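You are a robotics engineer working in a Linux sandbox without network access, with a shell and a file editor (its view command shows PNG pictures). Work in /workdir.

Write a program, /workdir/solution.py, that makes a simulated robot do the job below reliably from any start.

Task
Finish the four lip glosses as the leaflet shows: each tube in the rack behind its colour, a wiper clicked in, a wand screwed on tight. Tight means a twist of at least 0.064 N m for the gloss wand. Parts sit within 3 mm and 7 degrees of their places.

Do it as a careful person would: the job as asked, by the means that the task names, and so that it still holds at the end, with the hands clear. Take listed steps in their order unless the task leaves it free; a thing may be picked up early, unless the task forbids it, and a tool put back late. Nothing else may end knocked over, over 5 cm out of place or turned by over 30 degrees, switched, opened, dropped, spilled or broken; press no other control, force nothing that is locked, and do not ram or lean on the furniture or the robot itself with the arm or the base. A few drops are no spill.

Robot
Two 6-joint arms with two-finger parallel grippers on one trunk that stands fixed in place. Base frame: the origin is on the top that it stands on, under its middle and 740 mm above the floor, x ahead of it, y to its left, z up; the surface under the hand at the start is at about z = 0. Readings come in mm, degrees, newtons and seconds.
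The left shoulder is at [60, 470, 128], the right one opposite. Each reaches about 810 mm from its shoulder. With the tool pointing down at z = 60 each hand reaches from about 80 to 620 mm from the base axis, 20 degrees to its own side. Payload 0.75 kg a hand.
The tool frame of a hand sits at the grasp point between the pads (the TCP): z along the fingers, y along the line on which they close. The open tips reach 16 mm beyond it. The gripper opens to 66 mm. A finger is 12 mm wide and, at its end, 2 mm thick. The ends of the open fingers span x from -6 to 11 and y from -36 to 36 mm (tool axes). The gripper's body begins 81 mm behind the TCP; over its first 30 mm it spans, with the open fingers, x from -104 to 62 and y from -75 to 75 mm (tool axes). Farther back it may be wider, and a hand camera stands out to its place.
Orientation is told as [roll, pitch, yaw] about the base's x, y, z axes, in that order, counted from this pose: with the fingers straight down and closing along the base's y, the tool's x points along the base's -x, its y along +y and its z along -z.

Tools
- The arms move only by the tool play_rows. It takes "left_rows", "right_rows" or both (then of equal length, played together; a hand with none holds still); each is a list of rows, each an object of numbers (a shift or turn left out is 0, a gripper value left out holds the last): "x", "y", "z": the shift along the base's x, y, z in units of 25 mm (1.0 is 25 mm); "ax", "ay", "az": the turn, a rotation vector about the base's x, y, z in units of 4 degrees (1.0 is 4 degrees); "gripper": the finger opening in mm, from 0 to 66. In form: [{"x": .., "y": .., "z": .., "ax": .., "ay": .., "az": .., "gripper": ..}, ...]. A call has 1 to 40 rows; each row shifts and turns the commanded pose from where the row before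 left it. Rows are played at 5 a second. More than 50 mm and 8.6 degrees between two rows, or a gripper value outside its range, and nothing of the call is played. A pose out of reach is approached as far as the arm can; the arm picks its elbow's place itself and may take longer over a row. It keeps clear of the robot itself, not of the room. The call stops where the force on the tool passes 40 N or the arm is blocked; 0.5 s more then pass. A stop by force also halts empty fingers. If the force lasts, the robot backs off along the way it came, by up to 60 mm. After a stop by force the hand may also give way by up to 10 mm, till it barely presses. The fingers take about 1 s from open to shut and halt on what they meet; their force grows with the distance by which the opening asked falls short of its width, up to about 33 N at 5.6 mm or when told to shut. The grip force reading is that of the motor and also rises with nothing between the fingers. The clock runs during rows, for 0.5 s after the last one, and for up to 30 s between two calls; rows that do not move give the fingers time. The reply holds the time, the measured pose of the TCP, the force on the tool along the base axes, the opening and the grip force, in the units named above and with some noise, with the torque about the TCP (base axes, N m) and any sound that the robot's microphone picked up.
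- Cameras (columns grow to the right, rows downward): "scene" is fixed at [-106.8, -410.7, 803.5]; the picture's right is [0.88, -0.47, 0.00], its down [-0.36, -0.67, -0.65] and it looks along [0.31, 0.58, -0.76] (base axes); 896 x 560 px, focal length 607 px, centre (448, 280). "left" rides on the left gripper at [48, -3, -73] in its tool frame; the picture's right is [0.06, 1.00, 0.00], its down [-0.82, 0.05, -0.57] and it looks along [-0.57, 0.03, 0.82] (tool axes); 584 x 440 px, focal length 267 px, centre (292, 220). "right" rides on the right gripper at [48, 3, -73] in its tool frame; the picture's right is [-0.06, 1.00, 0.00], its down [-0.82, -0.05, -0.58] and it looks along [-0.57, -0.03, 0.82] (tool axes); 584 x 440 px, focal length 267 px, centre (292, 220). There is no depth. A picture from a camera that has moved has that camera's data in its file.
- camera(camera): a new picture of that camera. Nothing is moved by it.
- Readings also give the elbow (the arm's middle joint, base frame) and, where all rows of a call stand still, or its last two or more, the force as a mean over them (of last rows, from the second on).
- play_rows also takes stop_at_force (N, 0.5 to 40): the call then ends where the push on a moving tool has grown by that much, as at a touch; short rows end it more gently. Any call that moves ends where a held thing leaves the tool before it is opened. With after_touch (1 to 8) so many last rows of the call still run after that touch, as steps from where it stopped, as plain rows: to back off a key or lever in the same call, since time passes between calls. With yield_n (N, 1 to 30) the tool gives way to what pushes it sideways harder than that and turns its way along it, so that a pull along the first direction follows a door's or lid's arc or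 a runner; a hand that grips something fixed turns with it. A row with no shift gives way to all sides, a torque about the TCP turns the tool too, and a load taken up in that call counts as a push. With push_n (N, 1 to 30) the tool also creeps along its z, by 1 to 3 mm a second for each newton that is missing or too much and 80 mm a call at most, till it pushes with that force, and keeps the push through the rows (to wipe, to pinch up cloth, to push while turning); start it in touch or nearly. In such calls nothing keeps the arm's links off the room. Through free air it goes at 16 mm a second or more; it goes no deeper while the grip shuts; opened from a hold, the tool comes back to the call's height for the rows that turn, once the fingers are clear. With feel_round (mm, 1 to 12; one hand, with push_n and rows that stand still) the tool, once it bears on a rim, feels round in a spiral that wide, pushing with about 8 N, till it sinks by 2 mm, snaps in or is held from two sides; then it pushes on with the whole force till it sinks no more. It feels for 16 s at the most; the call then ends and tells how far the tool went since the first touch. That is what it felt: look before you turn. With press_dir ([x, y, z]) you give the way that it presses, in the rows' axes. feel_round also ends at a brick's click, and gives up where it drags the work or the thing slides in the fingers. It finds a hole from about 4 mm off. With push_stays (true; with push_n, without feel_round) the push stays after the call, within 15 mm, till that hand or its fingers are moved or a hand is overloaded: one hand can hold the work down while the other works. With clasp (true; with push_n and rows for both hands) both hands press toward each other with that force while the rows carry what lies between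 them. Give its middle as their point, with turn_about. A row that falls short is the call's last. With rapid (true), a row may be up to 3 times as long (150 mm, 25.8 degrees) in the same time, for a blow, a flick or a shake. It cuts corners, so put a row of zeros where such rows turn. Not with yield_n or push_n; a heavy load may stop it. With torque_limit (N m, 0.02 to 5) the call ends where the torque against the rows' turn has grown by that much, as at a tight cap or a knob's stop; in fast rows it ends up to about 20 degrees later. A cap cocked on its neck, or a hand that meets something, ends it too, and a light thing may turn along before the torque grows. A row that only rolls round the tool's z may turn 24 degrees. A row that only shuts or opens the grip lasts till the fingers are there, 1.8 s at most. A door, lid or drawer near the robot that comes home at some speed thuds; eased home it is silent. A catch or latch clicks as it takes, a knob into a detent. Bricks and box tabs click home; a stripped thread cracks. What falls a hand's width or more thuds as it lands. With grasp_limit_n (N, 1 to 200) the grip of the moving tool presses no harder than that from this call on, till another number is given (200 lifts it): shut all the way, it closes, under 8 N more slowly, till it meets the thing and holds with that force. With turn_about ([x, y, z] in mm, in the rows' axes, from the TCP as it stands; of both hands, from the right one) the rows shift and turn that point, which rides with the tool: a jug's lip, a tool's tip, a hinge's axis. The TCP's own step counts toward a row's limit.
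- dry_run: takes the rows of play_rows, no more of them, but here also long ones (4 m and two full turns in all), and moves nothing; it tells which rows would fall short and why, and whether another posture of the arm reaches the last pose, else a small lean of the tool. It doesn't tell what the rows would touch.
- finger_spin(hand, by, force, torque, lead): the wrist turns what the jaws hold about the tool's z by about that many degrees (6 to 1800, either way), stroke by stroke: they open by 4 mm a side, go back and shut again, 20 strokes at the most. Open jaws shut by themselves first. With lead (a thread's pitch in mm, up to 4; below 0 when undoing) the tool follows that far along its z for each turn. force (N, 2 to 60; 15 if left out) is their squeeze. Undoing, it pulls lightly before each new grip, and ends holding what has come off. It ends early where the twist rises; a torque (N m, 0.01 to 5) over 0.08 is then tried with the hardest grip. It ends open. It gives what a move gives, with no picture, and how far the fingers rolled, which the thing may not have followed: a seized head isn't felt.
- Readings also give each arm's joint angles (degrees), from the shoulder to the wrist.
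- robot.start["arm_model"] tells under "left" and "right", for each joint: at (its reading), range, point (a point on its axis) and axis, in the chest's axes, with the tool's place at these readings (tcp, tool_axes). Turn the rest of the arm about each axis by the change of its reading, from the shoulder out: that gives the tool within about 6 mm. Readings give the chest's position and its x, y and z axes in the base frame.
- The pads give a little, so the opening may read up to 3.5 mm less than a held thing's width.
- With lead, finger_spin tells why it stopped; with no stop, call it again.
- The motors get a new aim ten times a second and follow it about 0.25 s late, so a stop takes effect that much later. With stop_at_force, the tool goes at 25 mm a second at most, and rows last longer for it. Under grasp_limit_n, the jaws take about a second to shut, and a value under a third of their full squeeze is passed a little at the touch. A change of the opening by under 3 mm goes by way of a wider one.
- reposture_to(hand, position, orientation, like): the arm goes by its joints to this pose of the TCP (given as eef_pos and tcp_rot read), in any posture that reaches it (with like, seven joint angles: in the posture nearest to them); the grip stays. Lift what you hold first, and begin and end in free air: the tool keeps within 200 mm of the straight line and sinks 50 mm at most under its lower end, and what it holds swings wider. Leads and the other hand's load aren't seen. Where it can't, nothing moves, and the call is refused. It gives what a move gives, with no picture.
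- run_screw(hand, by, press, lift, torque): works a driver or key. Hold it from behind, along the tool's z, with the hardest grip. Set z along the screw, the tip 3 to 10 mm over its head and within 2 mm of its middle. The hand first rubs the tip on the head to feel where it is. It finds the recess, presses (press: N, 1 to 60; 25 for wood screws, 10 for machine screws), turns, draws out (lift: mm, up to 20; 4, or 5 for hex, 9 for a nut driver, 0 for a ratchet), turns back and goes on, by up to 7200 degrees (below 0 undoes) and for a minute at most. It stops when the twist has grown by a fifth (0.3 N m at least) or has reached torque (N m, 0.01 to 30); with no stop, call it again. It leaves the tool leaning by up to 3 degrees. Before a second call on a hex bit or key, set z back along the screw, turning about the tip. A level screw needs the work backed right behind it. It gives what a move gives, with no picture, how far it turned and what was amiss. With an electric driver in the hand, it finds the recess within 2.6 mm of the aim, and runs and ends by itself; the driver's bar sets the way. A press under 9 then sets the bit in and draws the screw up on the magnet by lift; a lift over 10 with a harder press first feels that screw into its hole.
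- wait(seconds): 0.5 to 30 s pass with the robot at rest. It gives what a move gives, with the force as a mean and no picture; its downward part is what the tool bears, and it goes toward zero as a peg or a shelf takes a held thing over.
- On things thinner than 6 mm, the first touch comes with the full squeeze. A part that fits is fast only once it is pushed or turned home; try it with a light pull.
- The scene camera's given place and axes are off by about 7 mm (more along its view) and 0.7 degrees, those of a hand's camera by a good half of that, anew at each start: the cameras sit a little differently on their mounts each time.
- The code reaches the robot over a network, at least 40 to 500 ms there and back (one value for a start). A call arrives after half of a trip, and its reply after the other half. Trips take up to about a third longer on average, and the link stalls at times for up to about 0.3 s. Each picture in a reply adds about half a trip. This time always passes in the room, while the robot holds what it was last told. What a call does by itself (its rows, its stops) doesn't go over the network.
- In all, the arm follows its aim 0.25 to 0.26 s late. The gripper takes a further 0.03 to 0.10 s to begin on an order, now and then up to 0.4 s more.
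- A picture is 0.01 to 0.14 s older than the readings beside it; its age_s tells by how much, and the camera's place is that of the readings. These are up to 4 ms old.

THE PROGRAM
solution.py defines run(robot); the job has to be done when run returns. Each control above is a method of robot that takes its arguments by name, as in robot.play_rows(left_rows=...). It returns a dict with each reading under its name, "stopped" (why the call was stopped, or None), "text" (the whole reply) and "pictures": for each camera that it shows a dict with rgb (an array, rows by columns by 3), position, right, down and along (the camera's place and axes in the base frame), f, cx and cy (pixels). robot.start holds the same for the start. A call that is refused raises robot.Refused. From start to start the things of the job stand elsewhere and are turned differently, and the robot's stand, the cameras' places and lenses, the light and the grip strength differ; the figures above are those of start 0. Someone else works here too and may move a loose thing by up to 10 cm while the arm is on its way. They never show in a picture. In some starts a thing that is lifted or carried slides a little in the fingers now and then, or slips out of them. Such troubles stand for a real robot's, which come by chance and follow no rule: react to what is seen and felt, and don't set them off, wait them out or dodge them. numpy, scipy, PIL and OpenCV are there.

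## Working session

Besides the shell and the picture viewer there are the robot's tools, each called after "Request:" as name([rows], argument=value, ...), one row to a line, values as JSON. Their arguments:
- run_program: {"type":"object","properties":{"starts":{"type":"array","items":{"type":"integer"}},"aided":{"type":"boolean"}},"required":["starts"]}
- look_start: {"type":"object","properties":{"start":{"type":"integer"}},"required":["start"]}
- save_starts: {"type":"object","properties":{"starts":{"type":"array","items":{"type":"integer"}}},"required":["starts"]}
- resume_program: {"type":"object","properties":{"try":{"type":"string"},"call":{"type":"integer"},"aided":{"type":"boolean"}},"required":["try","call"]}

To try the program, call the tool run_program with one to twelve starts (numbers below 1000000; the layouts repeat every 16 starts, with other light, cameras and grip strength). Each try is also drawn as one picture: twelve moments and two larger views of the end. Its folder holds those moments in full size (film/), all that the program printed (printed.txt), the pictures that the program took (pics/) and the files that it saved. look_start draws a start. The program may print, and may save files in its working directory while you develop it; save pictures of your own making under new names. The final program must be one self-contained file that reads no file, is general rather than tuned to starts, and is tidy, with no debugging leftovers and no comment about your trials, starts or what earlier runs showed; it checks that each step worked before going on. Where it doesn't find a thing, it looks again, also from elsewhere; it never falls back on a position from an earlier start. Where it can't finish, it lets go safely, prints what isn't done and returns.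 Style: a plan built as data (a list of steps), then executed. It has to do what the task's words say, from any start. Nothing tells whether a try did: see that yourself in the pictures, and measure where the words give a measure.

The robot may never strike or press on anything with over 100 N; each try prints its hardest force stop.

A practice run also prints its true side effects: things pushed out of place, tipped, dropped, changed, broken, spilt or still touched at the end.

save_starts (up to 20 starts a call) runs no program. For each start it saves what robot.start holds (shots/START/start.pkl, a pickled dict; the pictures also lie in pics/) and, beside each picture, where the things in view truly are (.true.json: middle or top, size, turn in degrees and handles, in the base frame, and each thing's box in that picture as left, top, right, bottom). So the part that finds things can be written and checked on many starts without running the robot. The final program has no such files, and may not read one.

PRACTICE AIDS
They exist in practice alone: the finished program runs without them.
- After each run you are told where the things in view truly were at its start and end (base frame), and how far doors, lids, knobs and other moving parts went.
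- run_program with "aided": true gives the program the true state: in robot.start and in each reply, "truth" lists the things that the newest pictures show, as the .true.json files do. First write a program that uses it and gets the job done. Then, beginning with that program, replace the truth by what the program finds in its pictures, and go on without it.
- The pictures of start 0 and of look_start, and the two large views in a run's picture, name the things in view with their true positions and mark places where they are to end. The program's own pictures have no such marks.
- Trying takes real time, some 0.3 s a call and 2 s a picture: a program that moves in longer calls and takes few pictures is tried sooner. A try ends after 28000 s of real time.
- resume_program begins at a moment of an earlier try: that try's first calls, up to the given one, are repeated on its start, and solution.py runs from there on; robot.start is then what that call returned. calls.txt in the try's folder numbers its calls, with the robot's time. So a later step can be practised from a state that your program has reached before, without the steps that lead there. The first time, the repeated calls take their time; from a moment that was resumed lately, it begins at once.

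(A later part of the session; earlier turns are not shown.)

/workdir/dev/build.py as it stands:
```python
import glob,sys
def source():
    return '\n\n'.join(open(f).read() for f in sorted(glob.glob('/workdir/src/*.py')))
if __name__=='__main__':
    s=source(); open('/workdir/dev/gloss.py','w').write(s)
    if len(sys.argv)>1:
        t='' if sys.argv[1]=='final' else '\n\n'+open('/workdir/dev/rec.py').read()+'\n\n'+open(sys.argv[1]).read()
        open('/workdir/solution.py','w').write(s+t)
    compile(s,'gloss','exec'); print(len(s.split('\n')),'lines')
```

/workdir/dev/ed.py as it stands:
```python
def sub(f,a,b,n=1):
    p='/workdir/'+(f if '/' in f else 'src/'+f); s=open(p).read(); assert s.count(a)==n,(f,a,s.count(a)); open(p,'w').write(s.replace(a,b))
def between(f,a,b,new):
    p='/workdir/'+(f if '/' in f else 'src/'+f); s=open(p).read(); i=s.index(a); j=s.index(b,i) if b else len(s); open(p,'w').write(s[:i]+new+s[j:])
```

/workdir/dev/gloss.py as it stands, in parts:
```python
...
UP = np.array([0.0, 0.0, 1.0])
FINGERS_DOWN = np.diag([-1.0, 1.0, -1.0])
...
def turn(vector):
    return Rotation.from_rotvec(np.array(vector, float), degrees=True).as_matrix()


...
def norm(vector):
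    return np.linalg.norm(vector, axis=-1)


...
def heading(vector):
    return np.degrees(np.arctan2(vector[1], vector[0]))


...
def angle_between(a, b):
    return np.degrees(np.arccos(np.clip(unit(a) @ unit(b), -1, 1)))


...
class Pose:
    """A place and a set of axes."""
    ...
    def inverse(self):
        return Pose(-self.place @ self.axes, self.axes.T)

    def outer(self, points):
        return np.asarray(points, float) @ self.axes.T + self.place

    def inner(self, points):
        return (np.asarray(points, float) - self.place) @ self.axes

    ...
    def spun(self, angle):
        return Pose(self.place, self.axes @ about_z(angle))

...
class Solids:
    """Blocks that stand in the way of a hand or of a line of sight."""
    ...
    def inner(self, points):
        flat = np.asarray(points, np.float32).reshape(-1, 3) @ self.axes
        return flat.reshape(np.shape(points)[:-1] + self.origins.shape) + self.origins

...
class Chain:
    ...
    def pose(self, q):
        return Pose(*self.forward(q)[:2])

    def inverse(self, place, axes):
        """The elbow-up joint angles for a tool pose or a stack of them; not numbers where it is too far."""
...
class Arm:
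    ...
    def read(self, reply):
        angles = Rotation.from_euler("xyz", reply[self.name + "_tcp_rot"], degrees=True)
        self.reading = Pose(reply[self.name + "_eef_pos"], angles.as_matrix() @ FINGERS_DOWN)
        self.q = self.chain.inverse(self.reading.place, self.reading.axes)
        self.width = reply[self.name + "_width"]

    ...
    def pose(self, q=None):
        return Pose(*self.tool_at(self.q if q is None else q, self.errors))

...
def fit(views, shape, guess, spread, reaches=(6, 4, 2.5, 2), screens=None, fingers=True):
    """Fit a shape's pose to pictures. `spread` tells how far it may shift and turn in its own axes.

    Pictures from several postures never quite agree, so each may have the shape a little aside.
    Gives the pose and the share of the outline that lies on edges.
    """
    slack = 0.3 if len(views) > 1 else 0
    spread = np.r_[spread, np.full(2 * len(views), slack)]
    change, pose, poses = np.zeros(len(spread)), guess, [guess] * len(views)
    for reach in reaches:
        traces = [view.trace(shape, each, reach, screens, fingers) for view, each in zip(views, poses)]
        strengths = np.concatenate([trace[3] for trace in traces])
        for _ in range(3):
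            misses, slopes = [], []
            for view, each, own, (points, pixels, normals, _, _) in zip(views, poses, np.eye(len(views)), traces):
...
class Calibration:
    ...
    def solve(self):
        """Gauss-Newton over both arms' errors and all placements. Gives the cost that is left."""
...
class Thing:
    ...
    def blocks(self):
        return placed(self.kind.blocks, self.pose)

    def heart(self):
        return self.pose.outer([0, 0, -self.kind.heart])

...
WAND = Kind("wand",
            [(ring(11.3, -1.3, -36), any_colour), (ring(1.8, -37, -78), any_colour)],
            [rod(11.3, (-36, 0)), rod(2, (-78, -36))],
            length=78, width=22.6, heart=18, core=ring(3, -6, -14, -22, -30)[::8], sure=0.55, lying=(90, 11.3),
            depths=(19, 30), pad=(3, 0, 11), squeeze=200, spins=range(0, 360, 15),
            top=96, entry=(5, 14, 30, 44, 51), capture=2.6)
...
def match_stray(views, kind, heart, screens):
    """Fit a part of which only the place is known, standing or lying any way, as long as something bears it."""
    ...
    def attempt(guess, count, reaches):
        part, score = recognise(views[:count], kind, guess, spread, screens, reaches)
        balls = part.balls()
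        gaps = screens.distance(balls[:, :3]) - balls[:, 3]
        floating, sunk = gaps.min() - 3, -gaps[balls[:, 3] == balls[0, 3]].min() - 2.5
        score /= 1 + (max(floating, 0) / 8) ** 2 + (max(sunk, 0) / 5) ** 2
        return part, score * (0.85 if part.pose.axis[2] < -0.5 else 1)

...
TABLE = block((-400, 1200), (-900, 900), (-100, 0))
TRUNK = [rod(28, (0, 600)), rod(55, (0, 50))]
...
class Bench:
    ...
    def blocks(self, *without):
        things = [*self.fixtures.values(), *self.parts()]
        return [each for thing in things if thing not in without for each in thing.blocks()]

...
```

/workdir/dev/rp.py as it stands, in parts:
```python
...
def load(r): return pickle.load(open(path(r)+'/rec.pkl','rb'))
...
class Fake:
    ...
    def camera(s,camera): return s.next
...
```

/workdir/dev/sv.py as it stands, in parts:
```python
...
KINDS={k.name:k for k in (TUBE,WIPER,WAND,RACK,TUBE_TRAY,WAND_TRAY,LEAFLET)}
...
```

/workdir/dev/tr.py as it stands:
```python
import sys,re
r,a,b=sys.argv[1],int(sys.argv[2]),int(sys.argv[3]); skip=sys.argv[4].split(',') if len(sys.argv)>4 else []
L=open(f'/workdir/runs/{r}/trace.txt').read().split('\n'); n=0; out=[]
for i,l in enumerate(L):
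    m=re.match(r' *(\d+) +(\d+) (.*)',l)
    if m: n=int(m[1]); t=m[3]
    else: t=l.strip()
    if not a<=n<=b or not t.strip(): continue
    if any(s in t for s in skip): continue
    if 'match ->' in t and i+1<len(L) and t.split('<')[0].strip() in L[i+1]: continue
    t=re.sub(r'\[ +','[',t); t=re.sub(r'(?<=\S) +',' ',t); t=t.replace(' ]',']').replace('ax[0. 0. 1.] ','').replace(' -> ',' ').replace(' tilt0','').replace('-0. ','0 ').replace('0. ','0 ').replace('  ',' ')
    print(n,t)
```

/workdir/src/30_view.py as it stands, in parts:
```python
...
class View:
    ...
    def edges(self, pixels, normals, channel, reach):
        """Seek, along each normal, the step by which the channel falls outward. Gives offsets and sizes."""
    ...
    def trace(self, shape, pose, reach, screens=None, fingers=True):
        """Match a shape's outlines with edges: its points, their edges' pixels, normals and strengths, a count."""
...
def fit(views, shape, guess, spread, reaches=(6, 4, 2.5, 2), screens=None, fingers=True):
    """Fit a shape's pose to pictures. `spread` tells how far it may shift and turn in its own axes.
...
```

View /tmp/s.png

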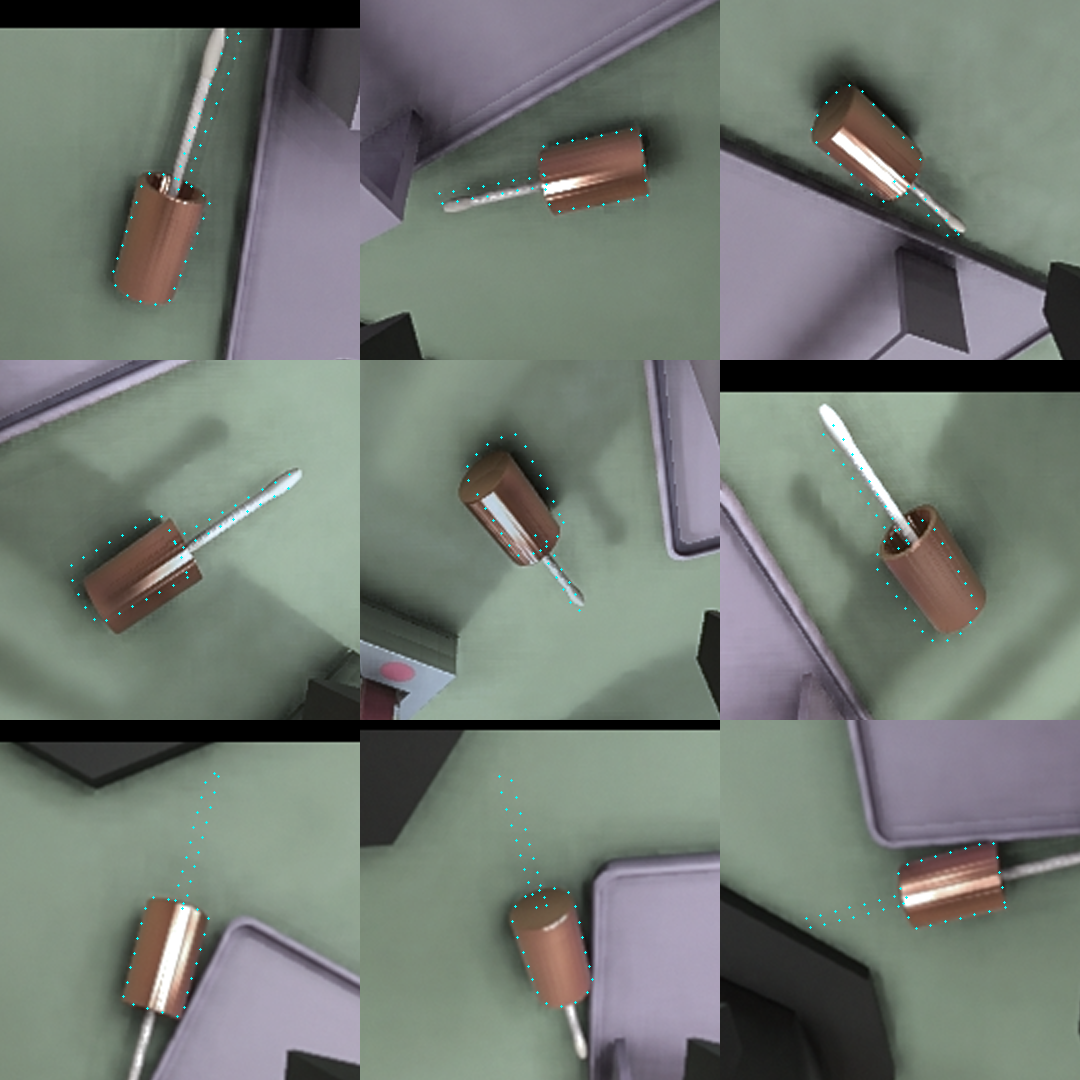

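```bash
cd /workdir/dev; export OMP_NUM_THREADS=1; cat > t57.py <<'EOF'
from t55 import *
import gloss as G
E=[e for e in pickle.load(open('/tmp/exam_019.pkl','rb')) if e['kind']=='wand' and not(e['r'].endswith('49') and e['a']>1004)]
def ev(e,fn):
    K=WAND; scr=Solids([TABLE,*TRUNK]+[b for n,p,ax in e['T'] for b in Thing(KINDS[n],Pose(p,ax)).blocks()])
    th,sc=fn(e['views'],K,e['pt'],scr); c=th.pose.outer([0,0,-K.length/2])
    T=[t for v in e['views'] for t in v.truth if K.name in t['name'] and 'tray' not in t['name']]
    t=min(T,key=lambda t:norm(c-t['centre'])) if T else None
    return '%.2f t%3.0f a%4.0f %-17s'%(sc,angle_between(th.pose.axis,UP),heading(th.pose.axis),str((c-t['centre']).round()) if t and norm(c-t['centre'])<55 else 'none')
base=WAND.shape
def variant(cap,stem):
    def fn(*a):
        WAND.shape=[(base[0][0],cap),(base[1][0],stem)]
        try: return match_stray(*a)
        finally: WAND.shape=base
    return fn
def white(rgb): return rgb.min(-1)
for e in E[int(sys.argv[1])::2]: print('%s %4d'%(e['r'][9:],e['a']),*[ev(e,f) for f in (variant(any_colour,white),variant(copper,white))],sep=' | ')
EOF
(python t57.py 0 > /tmp/a.txt &); python t57.py 1 > /tmp/b.txt; sleep 4; sort /tmp/a.txt /tmp/b.txt
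```

```text
48   52 | 0.78 t  1 a -41 [-7. -4.  0.]     | 0.51 t  3 a -13 [-8. -3.  0.]    
48   60 | 0.80 t 92 a 173 [-10.  -2.   0.]  | 0.77 t 91 a 173 [-10.  -2.  -1.] 
49   53 | 0.77 t 92 a-177 [1. 0. 1.]        | 0.72 t 91 a-177 [ 1.  0. -0.]    
49  577 | 0.79 t 91 a-175 [ 1. -0.  0.]     | 0.75 t 91 a-175 [ 1. -0. -1.]    
49  584 | 0.82 t  1 a 135 [ 1. -0.  2.]     | 0.55 t  2 a 134 [ 1. -1.  2.]    
49  663 | 0.77 t 92 a-175 [ 1. -0.  0.]     | 0.74 t 91 a-175 [ 1.  0. -1.]    
49  670 | 0.80 t  1 a 139 [ 1. -0.  1.]     | 0.48 t  3 a 112 [ 2. -1.  1.]    
49  739 | 0.77 t 92 a-175 [ 1. -0.  0.]     | 0.72 t 91 a-175 [ 1. -0. -1.]    
49  746 | 0.77 t  1 a 143 [ 1. -1.  1.]     | 0.55 t  2 a 143 [ 1. -1.  2.]    
49  894 | 0.46 t 88 a   8 [-38.  -6.  -1.]  | 0.40 t 89 a   8 [-38.  -6.  -1.] 
49  944 | 0.37 t 90 a-176 [ 2. -5. -0.]     | 0.42 t 89 a  11 [-38.  -8.   0.] 
49  951 | 0.44 t 94 a-176 [ 3. -5.  2.]     | 0.41 t 88 a  11 [-38.  -8.  -0.] 
49  957 | 0.30 t 81 a-151 [-0. 11. 11.]     | 0.21 t 12 a-165 [-7.  9.  5.]    
49  963 | 0.13 t 89 a  90 none              | 0.12 t 89 a  89 none             
49 1004 | 0.46 t 89 a  12 [-38.  -9.   0.]  | 0.42 t 89 a  11 [-38.  -8.  -0.] 
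51   51 | 0.76 t 91 a  -1 [2. 0. 2.]        | 0.70 t 91 a  -1 [2. 0. 2.]       
52   53 | 0.70 t 91 a  31 [-0.  3. -0.]     | 0.62 t 92 a  31 [-1.  3.  0.]    
52  472 | 0.79 t 91 a 180 [-2.  2. -0.]     | 0.61 t 90 a-180 [-1.  2.  0.]    
52  518 | 0.00 t 93 a -88 none              | 0.00 t100 a -82 none             
52  526 | 0.81 t 91 a 163 [-3.  1.  1.]     | 0.27 t 84 a -18 [-41.  13.  -2.] 
53   52 | 0.76 t 90 a  82 [-4.  0. -1.]     | 0.66 t 90 a  82 [-4. -0. -1.]    
53  611 | 0.78 t 90 a-150 [-4.  0. -0.]     | 0.63 t 89 a-150 [-4.  0. -0.]    
54   52 | 0.47 t 89 a-168 [47. 10. -0.]     | 0.57 t 91 a  11 [ 7.  3. -0.]    
54  379 | 0.81 t  0 a -70 [5. 2. 1.]        | 0.60 t  1 a -72 [5. 2. 1.]       
55   53 | 0.02 t 88 a -65 none              | 0.02 t 89 a -90 none             
55   61 | 0.83 t 90 a 177 [-3.  1. -1.]     | 0.75 t 92 a 178 [-3.  2. -0.]    
55  342 | 0.85 t 90 a 177 [-4.  1. -1.]     | 0.77 t 90 a 177 [-3.  1. -1.]    
55  405 | 0.86 t 89 a 177 [-4.  1. -1.]     | 0.77 t 92 a 178 [-3.  1. -1.]    
58   52 | 0.78 t 91 a   2 [6. 1. 0.]        | 0.51 t 90 a   2 [6. 2. 0.]       
58  460 | 0.27 t 79 a   3 [ 7. 10. -2.]     | 0.12 t 87 a -36 [11. 20. -2.]    
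58  500 | 0.33 t  8 a -68 [ 28.  -2. -14.]  | 0.18 t  2 a -36 [ 30.  -3. -17.] 
58  541 | 0.01 t 92 a -31 none              | 0.01 t  3 a  20 none             
58  547 | 0.00 t106 a -93 none              | 0.01 t 59 a -78 none             
58  554 | 0.41 t 90 a  -2 [ 6. -4.  1.]     | 0.31 t 90 a  -3 [ 5. -4.  1.]    
58  594 | 0.77 t 91 a  -0 [ 5.  2. -0.]     | 0.56 t 90 a  -1 [ 6.  2. -1.]    
58  631 | 0.74 t 91 a-179 [ 3.  2. -0.]     | 0.56 t 90 a-180 [ 4.  2. -0.]    
59   53 | 0.65 t 91 a  11 [-39.  -8.   1.]  | 0.80 t 90 a-169 [ 1. -0.  0.]    
59  495 | 0.76 t 91 a -90 [ 1. -1.  1.]     | 0.56 t 91 a -90 [ 1. -1.  1.]    
59  536 | 0.81 t 91 a -90 [ 1. -1.  1.]     | 0.66 t 90 a -90 [ 1. -1.  1.]    
59  568 | 0.75 t 91 a  30 [ 1. -0.  1.]     | 0.58 t 91 a  30 [ 1. -0.  1.]    
61   52 | 0.81 t 92 a -19 [ 5. -1. -0.]     | 0.35 t 91 a 163 [ 44. -14.   0.] 
61  570 | 0.51 t 90 a 161 [ 44. -14.  -1.]  | 0.37 t 79 a -10 [ 4. -5. -6.]    
61  611 | 0.50 t 90 a 161 [ 44. -14.  -1.]  | 0.38 t 91 a 162 [ 44. -13.   0.] 
61  618 | 0.04 t 91 a -62 none              | 0.01 t 80 a -92 none             
61  658 | 0.50 t 90 a 161 [ 43. -14.  -1.]  | 0.36 t 91 a 161 [ 44. -14.  -0.] 
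61  699 | 0.50 t 90 a 161 [ 43. -14.  -1.]  | 0.37 t 90 a 162 [ 43. -14.  -0.] 
61  706 | 0.36 t  2 a -86 [ 17.  17. -31.]  | 0.25 t 11 a -32 [ 12.  18. -34.] 
61  746 | 0.50 t 90 a 161 [ 43. -14.  -1.]  | 0.38 t 91 a 162 [ 43. -14.   0.] 
61  787 | 0.51 t 90 a 161 [ 43. -14.  -1.]  | 0.36 t 90 a 161 [ 44. -14.  -0.] 
62   52 | 0.81 t 11 a  89 [ 1. -2. -0.]     | 0.49 t 11 a  84 [ 1. -1. -1.]    
```

```bash
cd /workdir/dev; export OMP_NUM_THREADS=1 PYTHONPATH=.; cat > /tmp/e.py <<'EOF'
from ed import *
between('50_find.py','    rough = [attempt',None,'''    def shaken(part):
        """Poses round a fit, which may have caught on the wrong edges: slid, swung, or end for end."""
        middle = Pose(part.heart())
        slides = [np.eye(3)[i] * size * step for i, size in enumerate((kind.width, kind.width, kind.length / 2))
                  for step in (-0.36, -0.17, 0.17, 0.36)]
        return ([part.pose @ Pose(slide) for slide in slides]
                + [middle.spun(angle) @ middle.inverse() @ part.pose for angle in (-10, -4, 4, 10, 180)])

    rough = [attempt(Pose(heart + kind.heart * axes[:, 2], axes), 4, (7, 4)) for axes in attitudes + [FINGERS_DOWN]]
    guesses, best = [part.pose for part, _ in sorted(rough, key=by_score)[-5:]], (None, -1)
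    while (found := max((attempt(guess, 5, (5, 3, 2)) for guess in guesses), key=by_score))[1] > best[1] + 0.01:
        best, guesses = found, shaken(found[0]) if found[1] > 0.1 else [found[0].pose]
    return best
''')
EOF
python /tmp/e.py; python build.py; cat > t57.py <<'EOF'
from t55 import *
import time
E=[e for e in pickle.load(open('/tmp/exam_019.pkl','rb')) if not(e['r'].endswith('49') and e['a']>1004)]
def ev(e,fn):
    K=KINDS[e['kind']]; scr=Solids([TABLE,*TRUNK]+[b for n,p,ax in e['T'] for b in Thing(KINDS[n],Pose(p,ax)).blocks()]); t0=time.time()
    th,sc=fn(e['views'],K,e['pt'],scr); c=th.pose.outer([0,0,-K.length/2])
    T=[t for v in e['views'] for t in v.truth if K.name in t['name'] and 'tray' not in t['name']]
    t=min(T,key=lambda t:norm(c-t['centre'])) if T else None
    return '%.2f t%3.0f a%4.0f %-17s %.1fs'%(sc,angle_between(th.pose.axis,UP),heading(th.pose.axis),str((c-t['centre']).round()) if t and norm(c-t['centre'])<55 else 'none',time.time()-t0)
S=open('gloss.py').read(); G0={}; exec(S.replace('slack = 0.3 if','slack = 0.0 if'),G0)
def noslack(v,K,*a): return G0['match_stray'](v,G0[K.name.upper()],*a)
for e in E[int(sys.argv[1])::2]: print('%s %4d %s'%(e['r'][9:],e['a'],e['kind'][:2]),*[ev(e,f) for f in (noslack,match_stray)],sep=' | ')
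EOF
(python t57.py 0 > /tmp/a.txt &); python t57.py 1 > /tmp/b.txt; sleep 8; sort /tmp/a.txt /tmp/b.txt
```

```text
1893 linesTraceback (most recent call last):
Traceback (most recent call last):
  File "/workdir/dev/t57.py", line 1, in <module>
    from t55 import *
  File "/workdir/dev/t55.py", line 2, in <module>
    from sv import *
  File "/workdir/dev/sv.py", line 2, in <module>
    from rp import *
  File "/workdir/dev/rp.py", line 2, in <module>
    import gloss
  File "/workdir/dev/gloss.py", line 10, in <module>
    import cv2
ModuleNotFoundError: No module named 'cv2'
  File "/workdir/dev/t57.py", line 1, in <module>
    from t55 import *
  File "/workdir/dev/t55.py", line 2, in <module>
    from sv import *
  File "/workdir/dev/sv.py", line 2, in <module>
    from rp import *
  File "/workdir/dev/rp.py", line 2, in <module>
    import gloss
  File "/workdir/dev/gloss.py", line 10, in <module>
    import cv2
ModuleNotFoundError: No module named 'cv2'
```

```bash
cd /workdir/dev; export OMP_NUM_THREADS=1; (python t57.py 0 > /tmp/a.txt &); python t57.py 1 > /tmp/b.txt; sleep 8; sort /tmp/a.txt /tmp/b.txt
```

```text
48   52 wa | 0.79 t  4 a -90 [-7. -3.  0.]     1.4s | 0.84 t  3 a -84 [-7. -2.  0.]     1.7s
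48   60 wa | 0.78 t 92 a 173 [-10.  -2.  -0.]  1.8s | 0.80 t 91 a 173 [-10.  -2.  -0.]  1.8s
49   53 wa | 0.76 t 92 a-177 [1. 0. 1.]        1.3s | 0.77 t 92 a-177 [1. 0. 1.]        1.5s
49   61 wi | 0.90 t  2 a 177 [ 4. -0.  0.]     1.9s | 0.91 t  2 a 170 [ 4. -0.  0.]     1.8s
49   69 wi | 0.73 t 72 a 173 [ 6. -1.  1.]     1.7s | 0.75 t 72 a 174 [ 6. -1.  1.]     1.7s
49  465 wi | 0.66 t 65 a -56 [3. 1. 1.]        3.3s | 0.66 t 65 a -55 [3. 1. 0.]        2.3s
49  577 wa | 0.78 t 91 a-175 [ 1. -0. -0.]     2.0s | 0.79 t 91 a-175 [ 1. -0.  0.]     2.3s
49  584 wa | 0.81 t  0 a 166 [ 0. -0.  2.]     1.8s | 0.82 t  1 a 133 [ 1. -0.  2.]     1.4s
49  663 wa | 0.78 t 91 a-175 [ 1. -0. -0.]     2.0s | 0.78 t 91 a-175 [ 1. -0.  0.]     2.1s
49  670 wa | 0.82 t  0 a 129 [ 1. -0.  1.]     1.6s | 0.80 t  1 a 142 [ 1. -0.  1.]     1.4s
49  739 wa | 0.76 t 92 a-175 [ 1. -0.  0.]     2.1s | 0.77 t 92 a-175 [ 1. -0.  0.]     2.1s
49  746 wa | 0.75 t  1 a-146 [ 1. -0.  1.]     2.5s | 0.79 t  1 a 137 [ 1. -1.  1.]     1.9s
49  894 wa | 0.75 t 92 a-172 [ 2. -0.  0.]     2.8s | 0.78 t 92 a-172 [ 2. -0.  0.]     2.9s
49  944 wa | 0.78 t 91 a-168 [ 2. -0.  1.]     2.7s | 0.78 t 91 a-168 [ 2. -0.  1.]     2.5s
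49  951 wa | 0.77 t 90 a-168 [ 2. -0.  0.]     2.9s | 0.78 t 90 a-168 [ 2. -0.  0.]     3.9s
49  957 wa | 0.32 t 76 a-142 [-2. 15.  6.]     5.2s | 0.39 t 18 a-174 [-7. -2. -9.]     4.7s
49  963 wa | 0.08 t 87 a  91 none              1.0s | 0.08 t 88 a  90 none              1.0s
49 1004 wa | 0.77 t 92 a-168 [ 2. -0.  1.]     2.5s | 0.78 t 92 a-168 [ 2. -0.  1.]     3.7s
51   51 wa | 0.75 t 91 a  -1 [2. 0. 1.]        1.9s | 0.76 t 91 a  -1 [2. 0. 2.]        1.6s
51   59 wi | 0.62 t 66 a  10 [ 5. -0. -0.]     2.9s | 0.59 t 79 a  17 [ 5. -1. -0.]     1.6s
52   53 wa | 0.73 t 89 a  31 [ 0.  3. -1.]     2.8s | 0.75 t 90 a  32 [ 0.  3. -1.]     4.9s
52  472 wa | 0.75 t 91 a 180 [-2.  2. -0.]     1.7s | 0.79 t 91 a 180 [-2.  2. -0.]     1.6s
52  518 wa | 0.00 t 90 a -90 none              0.8s | 0.00 t 90 a -90 none              0.8s
52  526 wa | 0.74 t 91 a 163 [-3.  1.  1.]     2.9s | 0.81 t 91 a 163 [-3.  1.  1.]     2.9s
53   52 wa | 0.82 t 90 a  82 [-4.  0. -1.]     2.8s | 0.80 t 90 a  82 [-4.  0. -1.]     2.9s
53  611 wa | 0.78 t 90 a-150 [-4.  0. -0.]     1.9s | 0.80 t 90 a-150 [-4.  0. -0.]     1.9s
54   52 wa | 0.75 t 91 a  11 [ 7.  2. -0.]     2.7s | 0.77 t 91 a  11 [7. 2. 0.]        2.8s
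54  379 wa | 0.78 t  1 a -49 [5. 2. 1.]        1.9s | 0.81 t  0 a -71 [5. 2. 1.]        1.9s
55   53 wa | 0.02 t 93 a -64 none              1.1s | 0.02 t 93 a -64 none              1.1s
55   61 wa | 0.80 t 90 a 177 [-3.  1. -1.]     1.7s | 0.83 t 90 a 177 [-3.  1. -1.]     1.7s
55   68 wi | 0.68 t 89 a  92 [ 0.  2. -1.]     3.1s | 0.69 t 88 a  93 [ 0.  2. -1.]     3.0s
55  342 wa | 0.85 t 90 a 177 [-4.  1. -1.]     2.0s | 0.85 t 90 a 177 [-4.  1. -1.]     1.8s
55  348 wi | 0.62 t 81 a  92 [ 1.  1. -1.]     2.6s | 0.66 t 82 a  91 [ 1.  1. -1.]     3.6s
55  405 wa | 0.85 t 90 a 177 [-4.  1. -1.]     1.3s | 0.86 t 89 a 177 [-4.  1. -1.]     1.5s
55  411 wi | 0.70 t 78 a  83 [1. 1. 0.]        2.6s | 0.72 t 77 a  83 [1. 1. 0.]        2.6s
58   52 wa | 0.78 t 90 a   2 [ 6.  1. -0.]     1.6s | 0.82 t 91 a   2 [6. 1. 0.]        1.4s
58  460 wa | 0.79 t 90 a  -0 [ 6.  2. -0.]     3.9s | 0.80 t 90 a  -0 [6. 2. 0.]        3.4s
58  500 wa | 0.75 t 91 a  -1 [ 5.  2. -0.]     3.3s | 0.77 t 91 a  -0 [ 5.  2. -0.]     2.8s
58  541 wa | 0.01 t 92 a -33 none              0.8s | 0.01 t 90 a -32 none              0.8s
58  547 wa | 0.00 t100 a -92 none              1.0s | 0.00 t 96 a -93 none              0.9s
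58  554 wa | 0.81 t 91 a  -1 [5. 2. 0.]        3.1s | 0.82 t 90 a  -1 [6. 2. 0.]        3.8s
58  594 wa | 0.75 t 91 a  -1 [ 5.  2. -0.]     1.8s | 0.77 t 91 a  -1 [ 5.  2. -0.]     1.8s
58  631 wa | 0.80 t 90 a-180 [ 3.  2. -0.]     2.5s | 0.80 t 90 a-180 [ 3.  2. -0.]     1.6s
59   53 wa | 0.81 t 91 a-169 [ 1. -0.  1.]     2.8s | 0.82 t 91 a-169 [ 1. -0.  1.]     2.8s
59   60 wi | 0.90 t  1 a -70 [ 1. -1. -0.]     2.1s | 0.92 t  1 a -90 [ 1. -1. -0.]     2.2s
59  495 wa | 0.75 t 91 a -90 [ 1. -1.  1.]     1.8s | 0.76 t 91 a -90 [ 1. -1.  1.]     1.8s
59  536 wa | 0.79 t 91 a -90 [ 1. -1.  1.]     1.5s | 0.81 t 91 a -90 [ 1. -1.  1.]     1.5s
59  568 wa | 0.75 t 91 a  30 [ 1. -0.  1.]     1.7s | 0.76 t 91 a  30 [ 1. -0.  1.]     1.3s
60   53 wi | 0.86 t 15 a   8 [-4. -0. -0.]     2.0s | 0.88 t 14 a   8 [-4. -0. -0.]     2.0s
61   52 wa | 0.80 t 92 a -19 [ 5. -1. -0.]     2.4s | 0.81 t 92 a -19 [ 5. -1. -0.]     2.8s
61  570 wa | 0.80 t 92 a -19 [ 5. -1. -0.]     2.0s | 0.80 t 92 a -19 [ 5. -1. -0.]     1.9s
61  611 wa | 0.82 t 92 a -19 [ 5. -1. -0.]     2.9s | 0.82 t 92 a -19 [ 5. -1. -0.]     2.8s
61  618 wa | 0.01 t 85 a -59 none              0.9s | 0.01 t 85 a -59 none              1.0s
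61  658 wa | 0.80 t 92 a -19 [ 5. -1. -1.]     2.3s | 0.80 t 92 a -19 [ 5. -1. -1.]     2.3s
61  699 wa | 0.79 t 92 a -19 [ 5. -1. -0.]     2.4s | 0.80 t 92 a -19 [ 5. -1. -0.]     2.7s
61  706 wa | 0.35 t  4 a -91 [ 17.  17. -37.]  2.2s | 0.37 t  4 a -83 [ 16.  18. -36.]  2.2s
61  746 wa | 0.80 t 92 a -19 [ 5. -1. -0.]     2.1s | 0.81 t 92 a -19 [ 5. -1. -0.]     2.3s
61  787 wa | 0.81 t 92 a -19 [ 5. -1. -0.]     1.9s | 0.81 t 92 a -19 [ 5. -1. -0.]     2.0s
62   52 wa | 0.79 t 11 a  89 [ 1. -2. -0.]     1.4s | 0.83 t 11 a  89 [ 1. -2. -0.]     1.7s
```

```bash
cd /workdir/dev; export OMP_NUM_THREADS=1; python - <<'EOF'
from ed import *
between('30_view.py','def fit(views',None,'''def fit(views, shape, guess, spread, reaches=(6, 4, 2.5, 2), screens=None, fingers=True):
    """Fit a shape's pose to pictures. `spread` tells how far it may shift and turn in its own axes.

    Gives the pose and the share of the outline that lies on edges.
    """
    spread, change, pose = np.array(spread, float), np.zeros(6), guess
    for reach in reaches:
        traces = [view.trace(shape, pose, reach, screens, fingers) for view in views]
        strengths = np.concatenate([trace[3] for trace in traces])
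        for _ in range(3):
            misses, slopes = [], []
            for view, (points, pixels, normals, _, _) in zip(views, traces):
                seen = view.camera.inner(pose.outer(points))
                across = (normals * seen[:, :2]).sum(1) / seen[:, 2]
                push = np.c_[normals, -across] * view.focal / seen[:, 2:] @ view.camera.axes.T @ guess.axes
                lever = points @ pose.axes.T @ guess.axes
                slopes.append(np.c_[push, np.radians(np.cross(lever, push))] * spread)
                misses.append(((pixels - view.middle) * normals).sum(1) - across * view.focal)
            misses, slopes = np.concatenate(misses), np.vstack(slopes)
            weighted = slopes.T * strengths / (1 + (misses * 3 / reach) ** 2)
            change += np.linalg.solve(weighted @ slopes + np.eye(6), weighted @ misses - change)
            pose = guess @ Pose((change * spread)[:3], turn((change * spread)[3:]))
    return pose, strengths @ np.exp(-misses ** 2 / 1.5) / max(sum(trace[4] for trace in traces), 12)
''')
EOF
python build.py; (python t22.py 0 1 2 4 > /tmp/t22_a.txt &) ; python t22.py 7 11 12 14 > /tmp/t22_b.txt; sleep 10; cat /tmp/t22_a.txt /tmp/t22_b.txt | grep -v "tube 0"; python sv.py 2 1 019_start49:55,57,59,579; python tr.py 019_start49 0 70 'match,settle' | tail -22
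```

```text
1887 lines
0 bare 194
      wand [ 246. -261.   13.] 0.80 tilt 92 (array([-9.5, -1.9, -2. ]), 92) close 3 0.80 tilt 89 az 173 [-9.2 -1.7 -0.8]
      wand [ 232. -257.   29.] 0.79 tilt 91 (array([-9.4, -1.9, -2.3]), 92) close 3 0.79 tilt 89 az 173 [-9.2 -1.7 -1.1]
      wand [270. -30.  69.] 0.84 tilt 4 (array([-6. , -1.4, -0.2]), 3) close 3 0.85 tilt 4 az -84 [-5.8 -1.6  0.2]
      wand [271. -23.  44.] 0.27 tilt 80 (array([ -9.6, -12.5,   9.1]), 3) close 2 0.85 tilt 4 az -83 [-5.8 -1.6  0.1]
      wand [279. -52.  66.] 0.10 tilt 95 (array([-10.8, -11.5,  25.5]), 3) close 3 0.06 tilt 81 az -175 [ 27.2 -20.   25.1]
      wand [ 241. -247.   51.] 0.76 tilt 91 (array([-9.6, -2. , -2.3]), 92) close 3 0.79 tilt 89 az 173 [-9.2 -1.7 -1.1]
      false wand []
1 bare 209
      wand [148. -28.  12.] 0.77 tilt 93 (array([ 0.3, -0.7, -1.5]), 90) close 2 0.80 tilt 86 az -176 [ 0.6 -0.1 -1.3]
      wand [129. -35.  13.] 0.78 tilt 93 (array([ 0.3, -0.7, -1.5]), 90) close 2 0.80 tilt 86 az -176 [ 0.6 -0.1 -1.3]
      wand [140. -18.  36.] 0.32 tilt 93 (array([ 1.7, 11. , 22.3]), 90) close 2 0.31 tilt 71 az -79 [-24.7  18.8  16.1]
      false wand [0.01, 0.27, 0.02]
      wiper [183. 251.  16.] 0.86 tilt 2 (array([ 4.9, -0.9, -0.8]), 0) close 7 0.89 tilt 2 az -100 [ 4.6 -0.2 -0.1]
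      wiper [199. 415.  12.] 0.74 tilt 88 (array([ 8. , -1. , -1.9]), 72) close 4 0.64 tilt 72 az 173 [ 5.9 -0.3  1.2]
      false wiper [0.35, 0.1, 0.38, 0.08]
2 bare 228
      wand [ 255. -362.   63.] 0.82 tilt 8 (array([-4.9, -1.3, -0.4]), 7) 
      wand [ 254. -363.   88.] 0.82 tilt 7 (array([-4.9, -1.3,  0. ]), 7) 
      wand [ 249. -342.   75.] 0.18 tilt 18 (array([-5.1, 16.8,  3.6]), 7) 
      wand [ 256. -365.   37.] 0.85 tilt 7 (array([-5.1, -1.2, -0.2]), 7) 
      false wand [0.02, 0.02]
4 bare 185
      wand [302. -80.  15.] 0.74 tilt 89 (array([ 0. ,  2.5, -2.8]), 90) close 3 0.87 tilt 90 az 32 [ 0.7  3.1 -0.8]
      wand [321. -64.  16.] 0.74 tilt 89 (array([ 0.1,  2.5, -2.7]), 90) close 3 0.87 tilt 90 az 32 [ 0.7  3.1 -0.8]
      wand [307. -65.  36.] 0.74 tilt 89 (array([ 0. ,  2.4, -2.8]), 90) close 4 0.87 tilt 90 az 32 [ 0.8  3.2 -1.2]
      false wand [0.12, 0.14, 0.08]
7 bare 234
      wand [ 241. -241.   14.] 0.86 tilt 91 (array([-1.9,  0.8, -1.9]), 90) close 5 0.87 tilt 90 az 177 [-2.   1.1 -1. ]
      wand [ 220. -239.   14.] 0.86 tilt 91 (array([-1.9,  0.8, -1.9]), 90) close 4 0.87 tilt 90 az 177 [-2.   1.1 -1. ]
      false wand [0.36, 0.05, 0.02, 0.02]
      wiper [237. 412.  16.] 0.81 tilt 76 (array([ 3. ,  4.4, -4. ]), 78) close 4 0.61 tilt 72 az 97 [ 2.3  2.1 -1.4]
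      wiper [256. 223.   7.] 0.81 tilt 3 (array([ 2. ,  2. , -1.2]), 0) close 2 0.90 tilt 2 az -72 [ 2.3  0.8 -0.7]
      false wiper [0.26, 0.04, 0.01, 0.04]
11 bare 223
      wand [ 203. -378.   14.] 0.81 tilt 91 (array([ 1.4, -0.6, -1.3]), 91) close 3 0.81 tilt 88 az -169 [ 1.  -0.9  0.4]
      wand [ 210. -363.   30.] 0.81 tilt 90 (array([ 1.3, -0.6, -1.3]), 91) close 3 0.81 tilt 88 az -169 [ 1.  -0.8  0.4]
      false wand [0.01, 0.02, 0.01, 0.01]
      wiper [232. 361.  13.] 0.86 tilt 4 (array([ 1.7,  0.2, -0.7]), 0) close 4 0.91 tilt 0 az 54 [ 1.4 -0.3 -0.6]
      wiper [257. 174.   9.] 0.77 tilt 80 (array([ 2.7,  3.2, -8.2]), 0) close 2 0.78 tilt 91 az 3 [ 3.  -1.5 -2. ]
      false wiper [0.39, 0.0, 0.52, 0.02]
12 bare 234
      wiper [230. 281.  12.] 0.71 tilt 29 (array([-4.4, -0.8, -1.7]), 11) close 6 0.89 tilt 15 az 6 [-3.8  0.8 -0.2]
      false wiper [0.02, 0.37, 0.63, 0.36, 0.02]
14 bare 220
      wand [ 277. -366.   65.] 0.81 tilt 10 (array([ 2.5, -2.4, -0.9]), 11) close 4 0.74 tilt 11 az 87 [ 2.6 -2.2 -0.2]
      wand [ 279. -372.   40.] 0.82 tilt 10 (array([ 2.5, -2.4, -1. ]), 11) close 4 0.74 tilt 11 az 87 [ 2.6 -2.2 -0.2]
      false wand [0.3, 0.17, 0.33, 0.01]
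0 survey 0
53  examine wand [139.2 -29.9 10.5]
61  examine 3 views, last loose <wand [121.3 -31. 11.3] ax[-1. -0.05 -0.04] err[1.3 0.1 0.8] tilt90>
61  examine wiper [179.3 252.2 14.6]
69  examine 3 views, last loose <wiper [178.5 252.6 17.1] ax[-0.03 0.02 1.] err[3.6 -0.5 0.1]>
69  examine wiper [195.1 414.9 9.8]Traceback (most recent call last):
  File "/workdir/dev/sv.py", line 34, in <module>
    v=V[int(i)]
      ~^^^^^^^^
KeyError: 59
```

View /tmp/s.png

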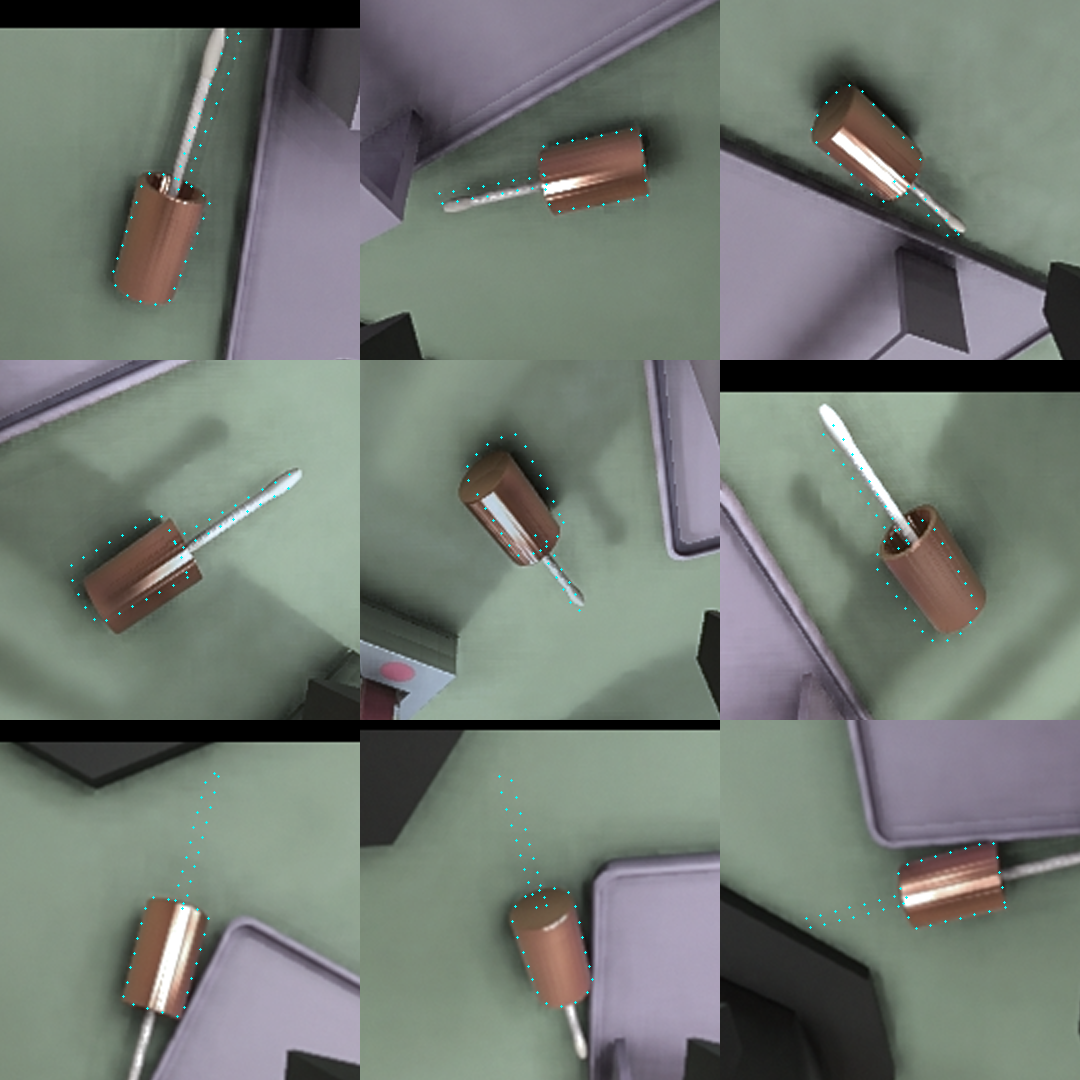

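```bash
cd /workdir/dev; export OMP_NUM_THREADS=1; python - <<'EOF'
from t55 import *
E=pickle.load(open('/tmp/exam_019.pkl','rb')); e=[e for e in E if e['r'].endswith('49') and e['a']==53][0]
cv2.imwrite('/tmp/s.png',np.hstack([u8(v)[:,60:520] for v in e['views']])[...,::-1])
for n,p,ax in e['T'][:4]: print(n,p,heading(ax[:,0]))
print(set((t['name'],tuple(t['centre']),t['yaw']) for v in e['views'] for t in v.truth if 'rack' in t['name'] or 'wand' in t['name']))
EOF
```

```text
rack [200.18  55.49   0.  ] 27.132516026157642
tube tray [261.03 345.93   0.  ] -96.04754683927517
wand tray [ 246.37 -195.62    0.  ] -90.46323301771355
leaflet [428.  64.   0.] 0.0
{('gloss wand', (225.0, -222.0, 52.0), 90.0), ('wand tray', (245.0, -195.0, 28.0), -90.0), ('gloss wand', (159.0, -29.0, 12.0), -86.0), ('filling rack', (197.0, 55.0, 14.0), 28.0), ('gloss wand', (225.0, -276.0, 52.0), 90.0), ('gloss wand', (225.0, -168.0, 52.0), 90.0)}
```

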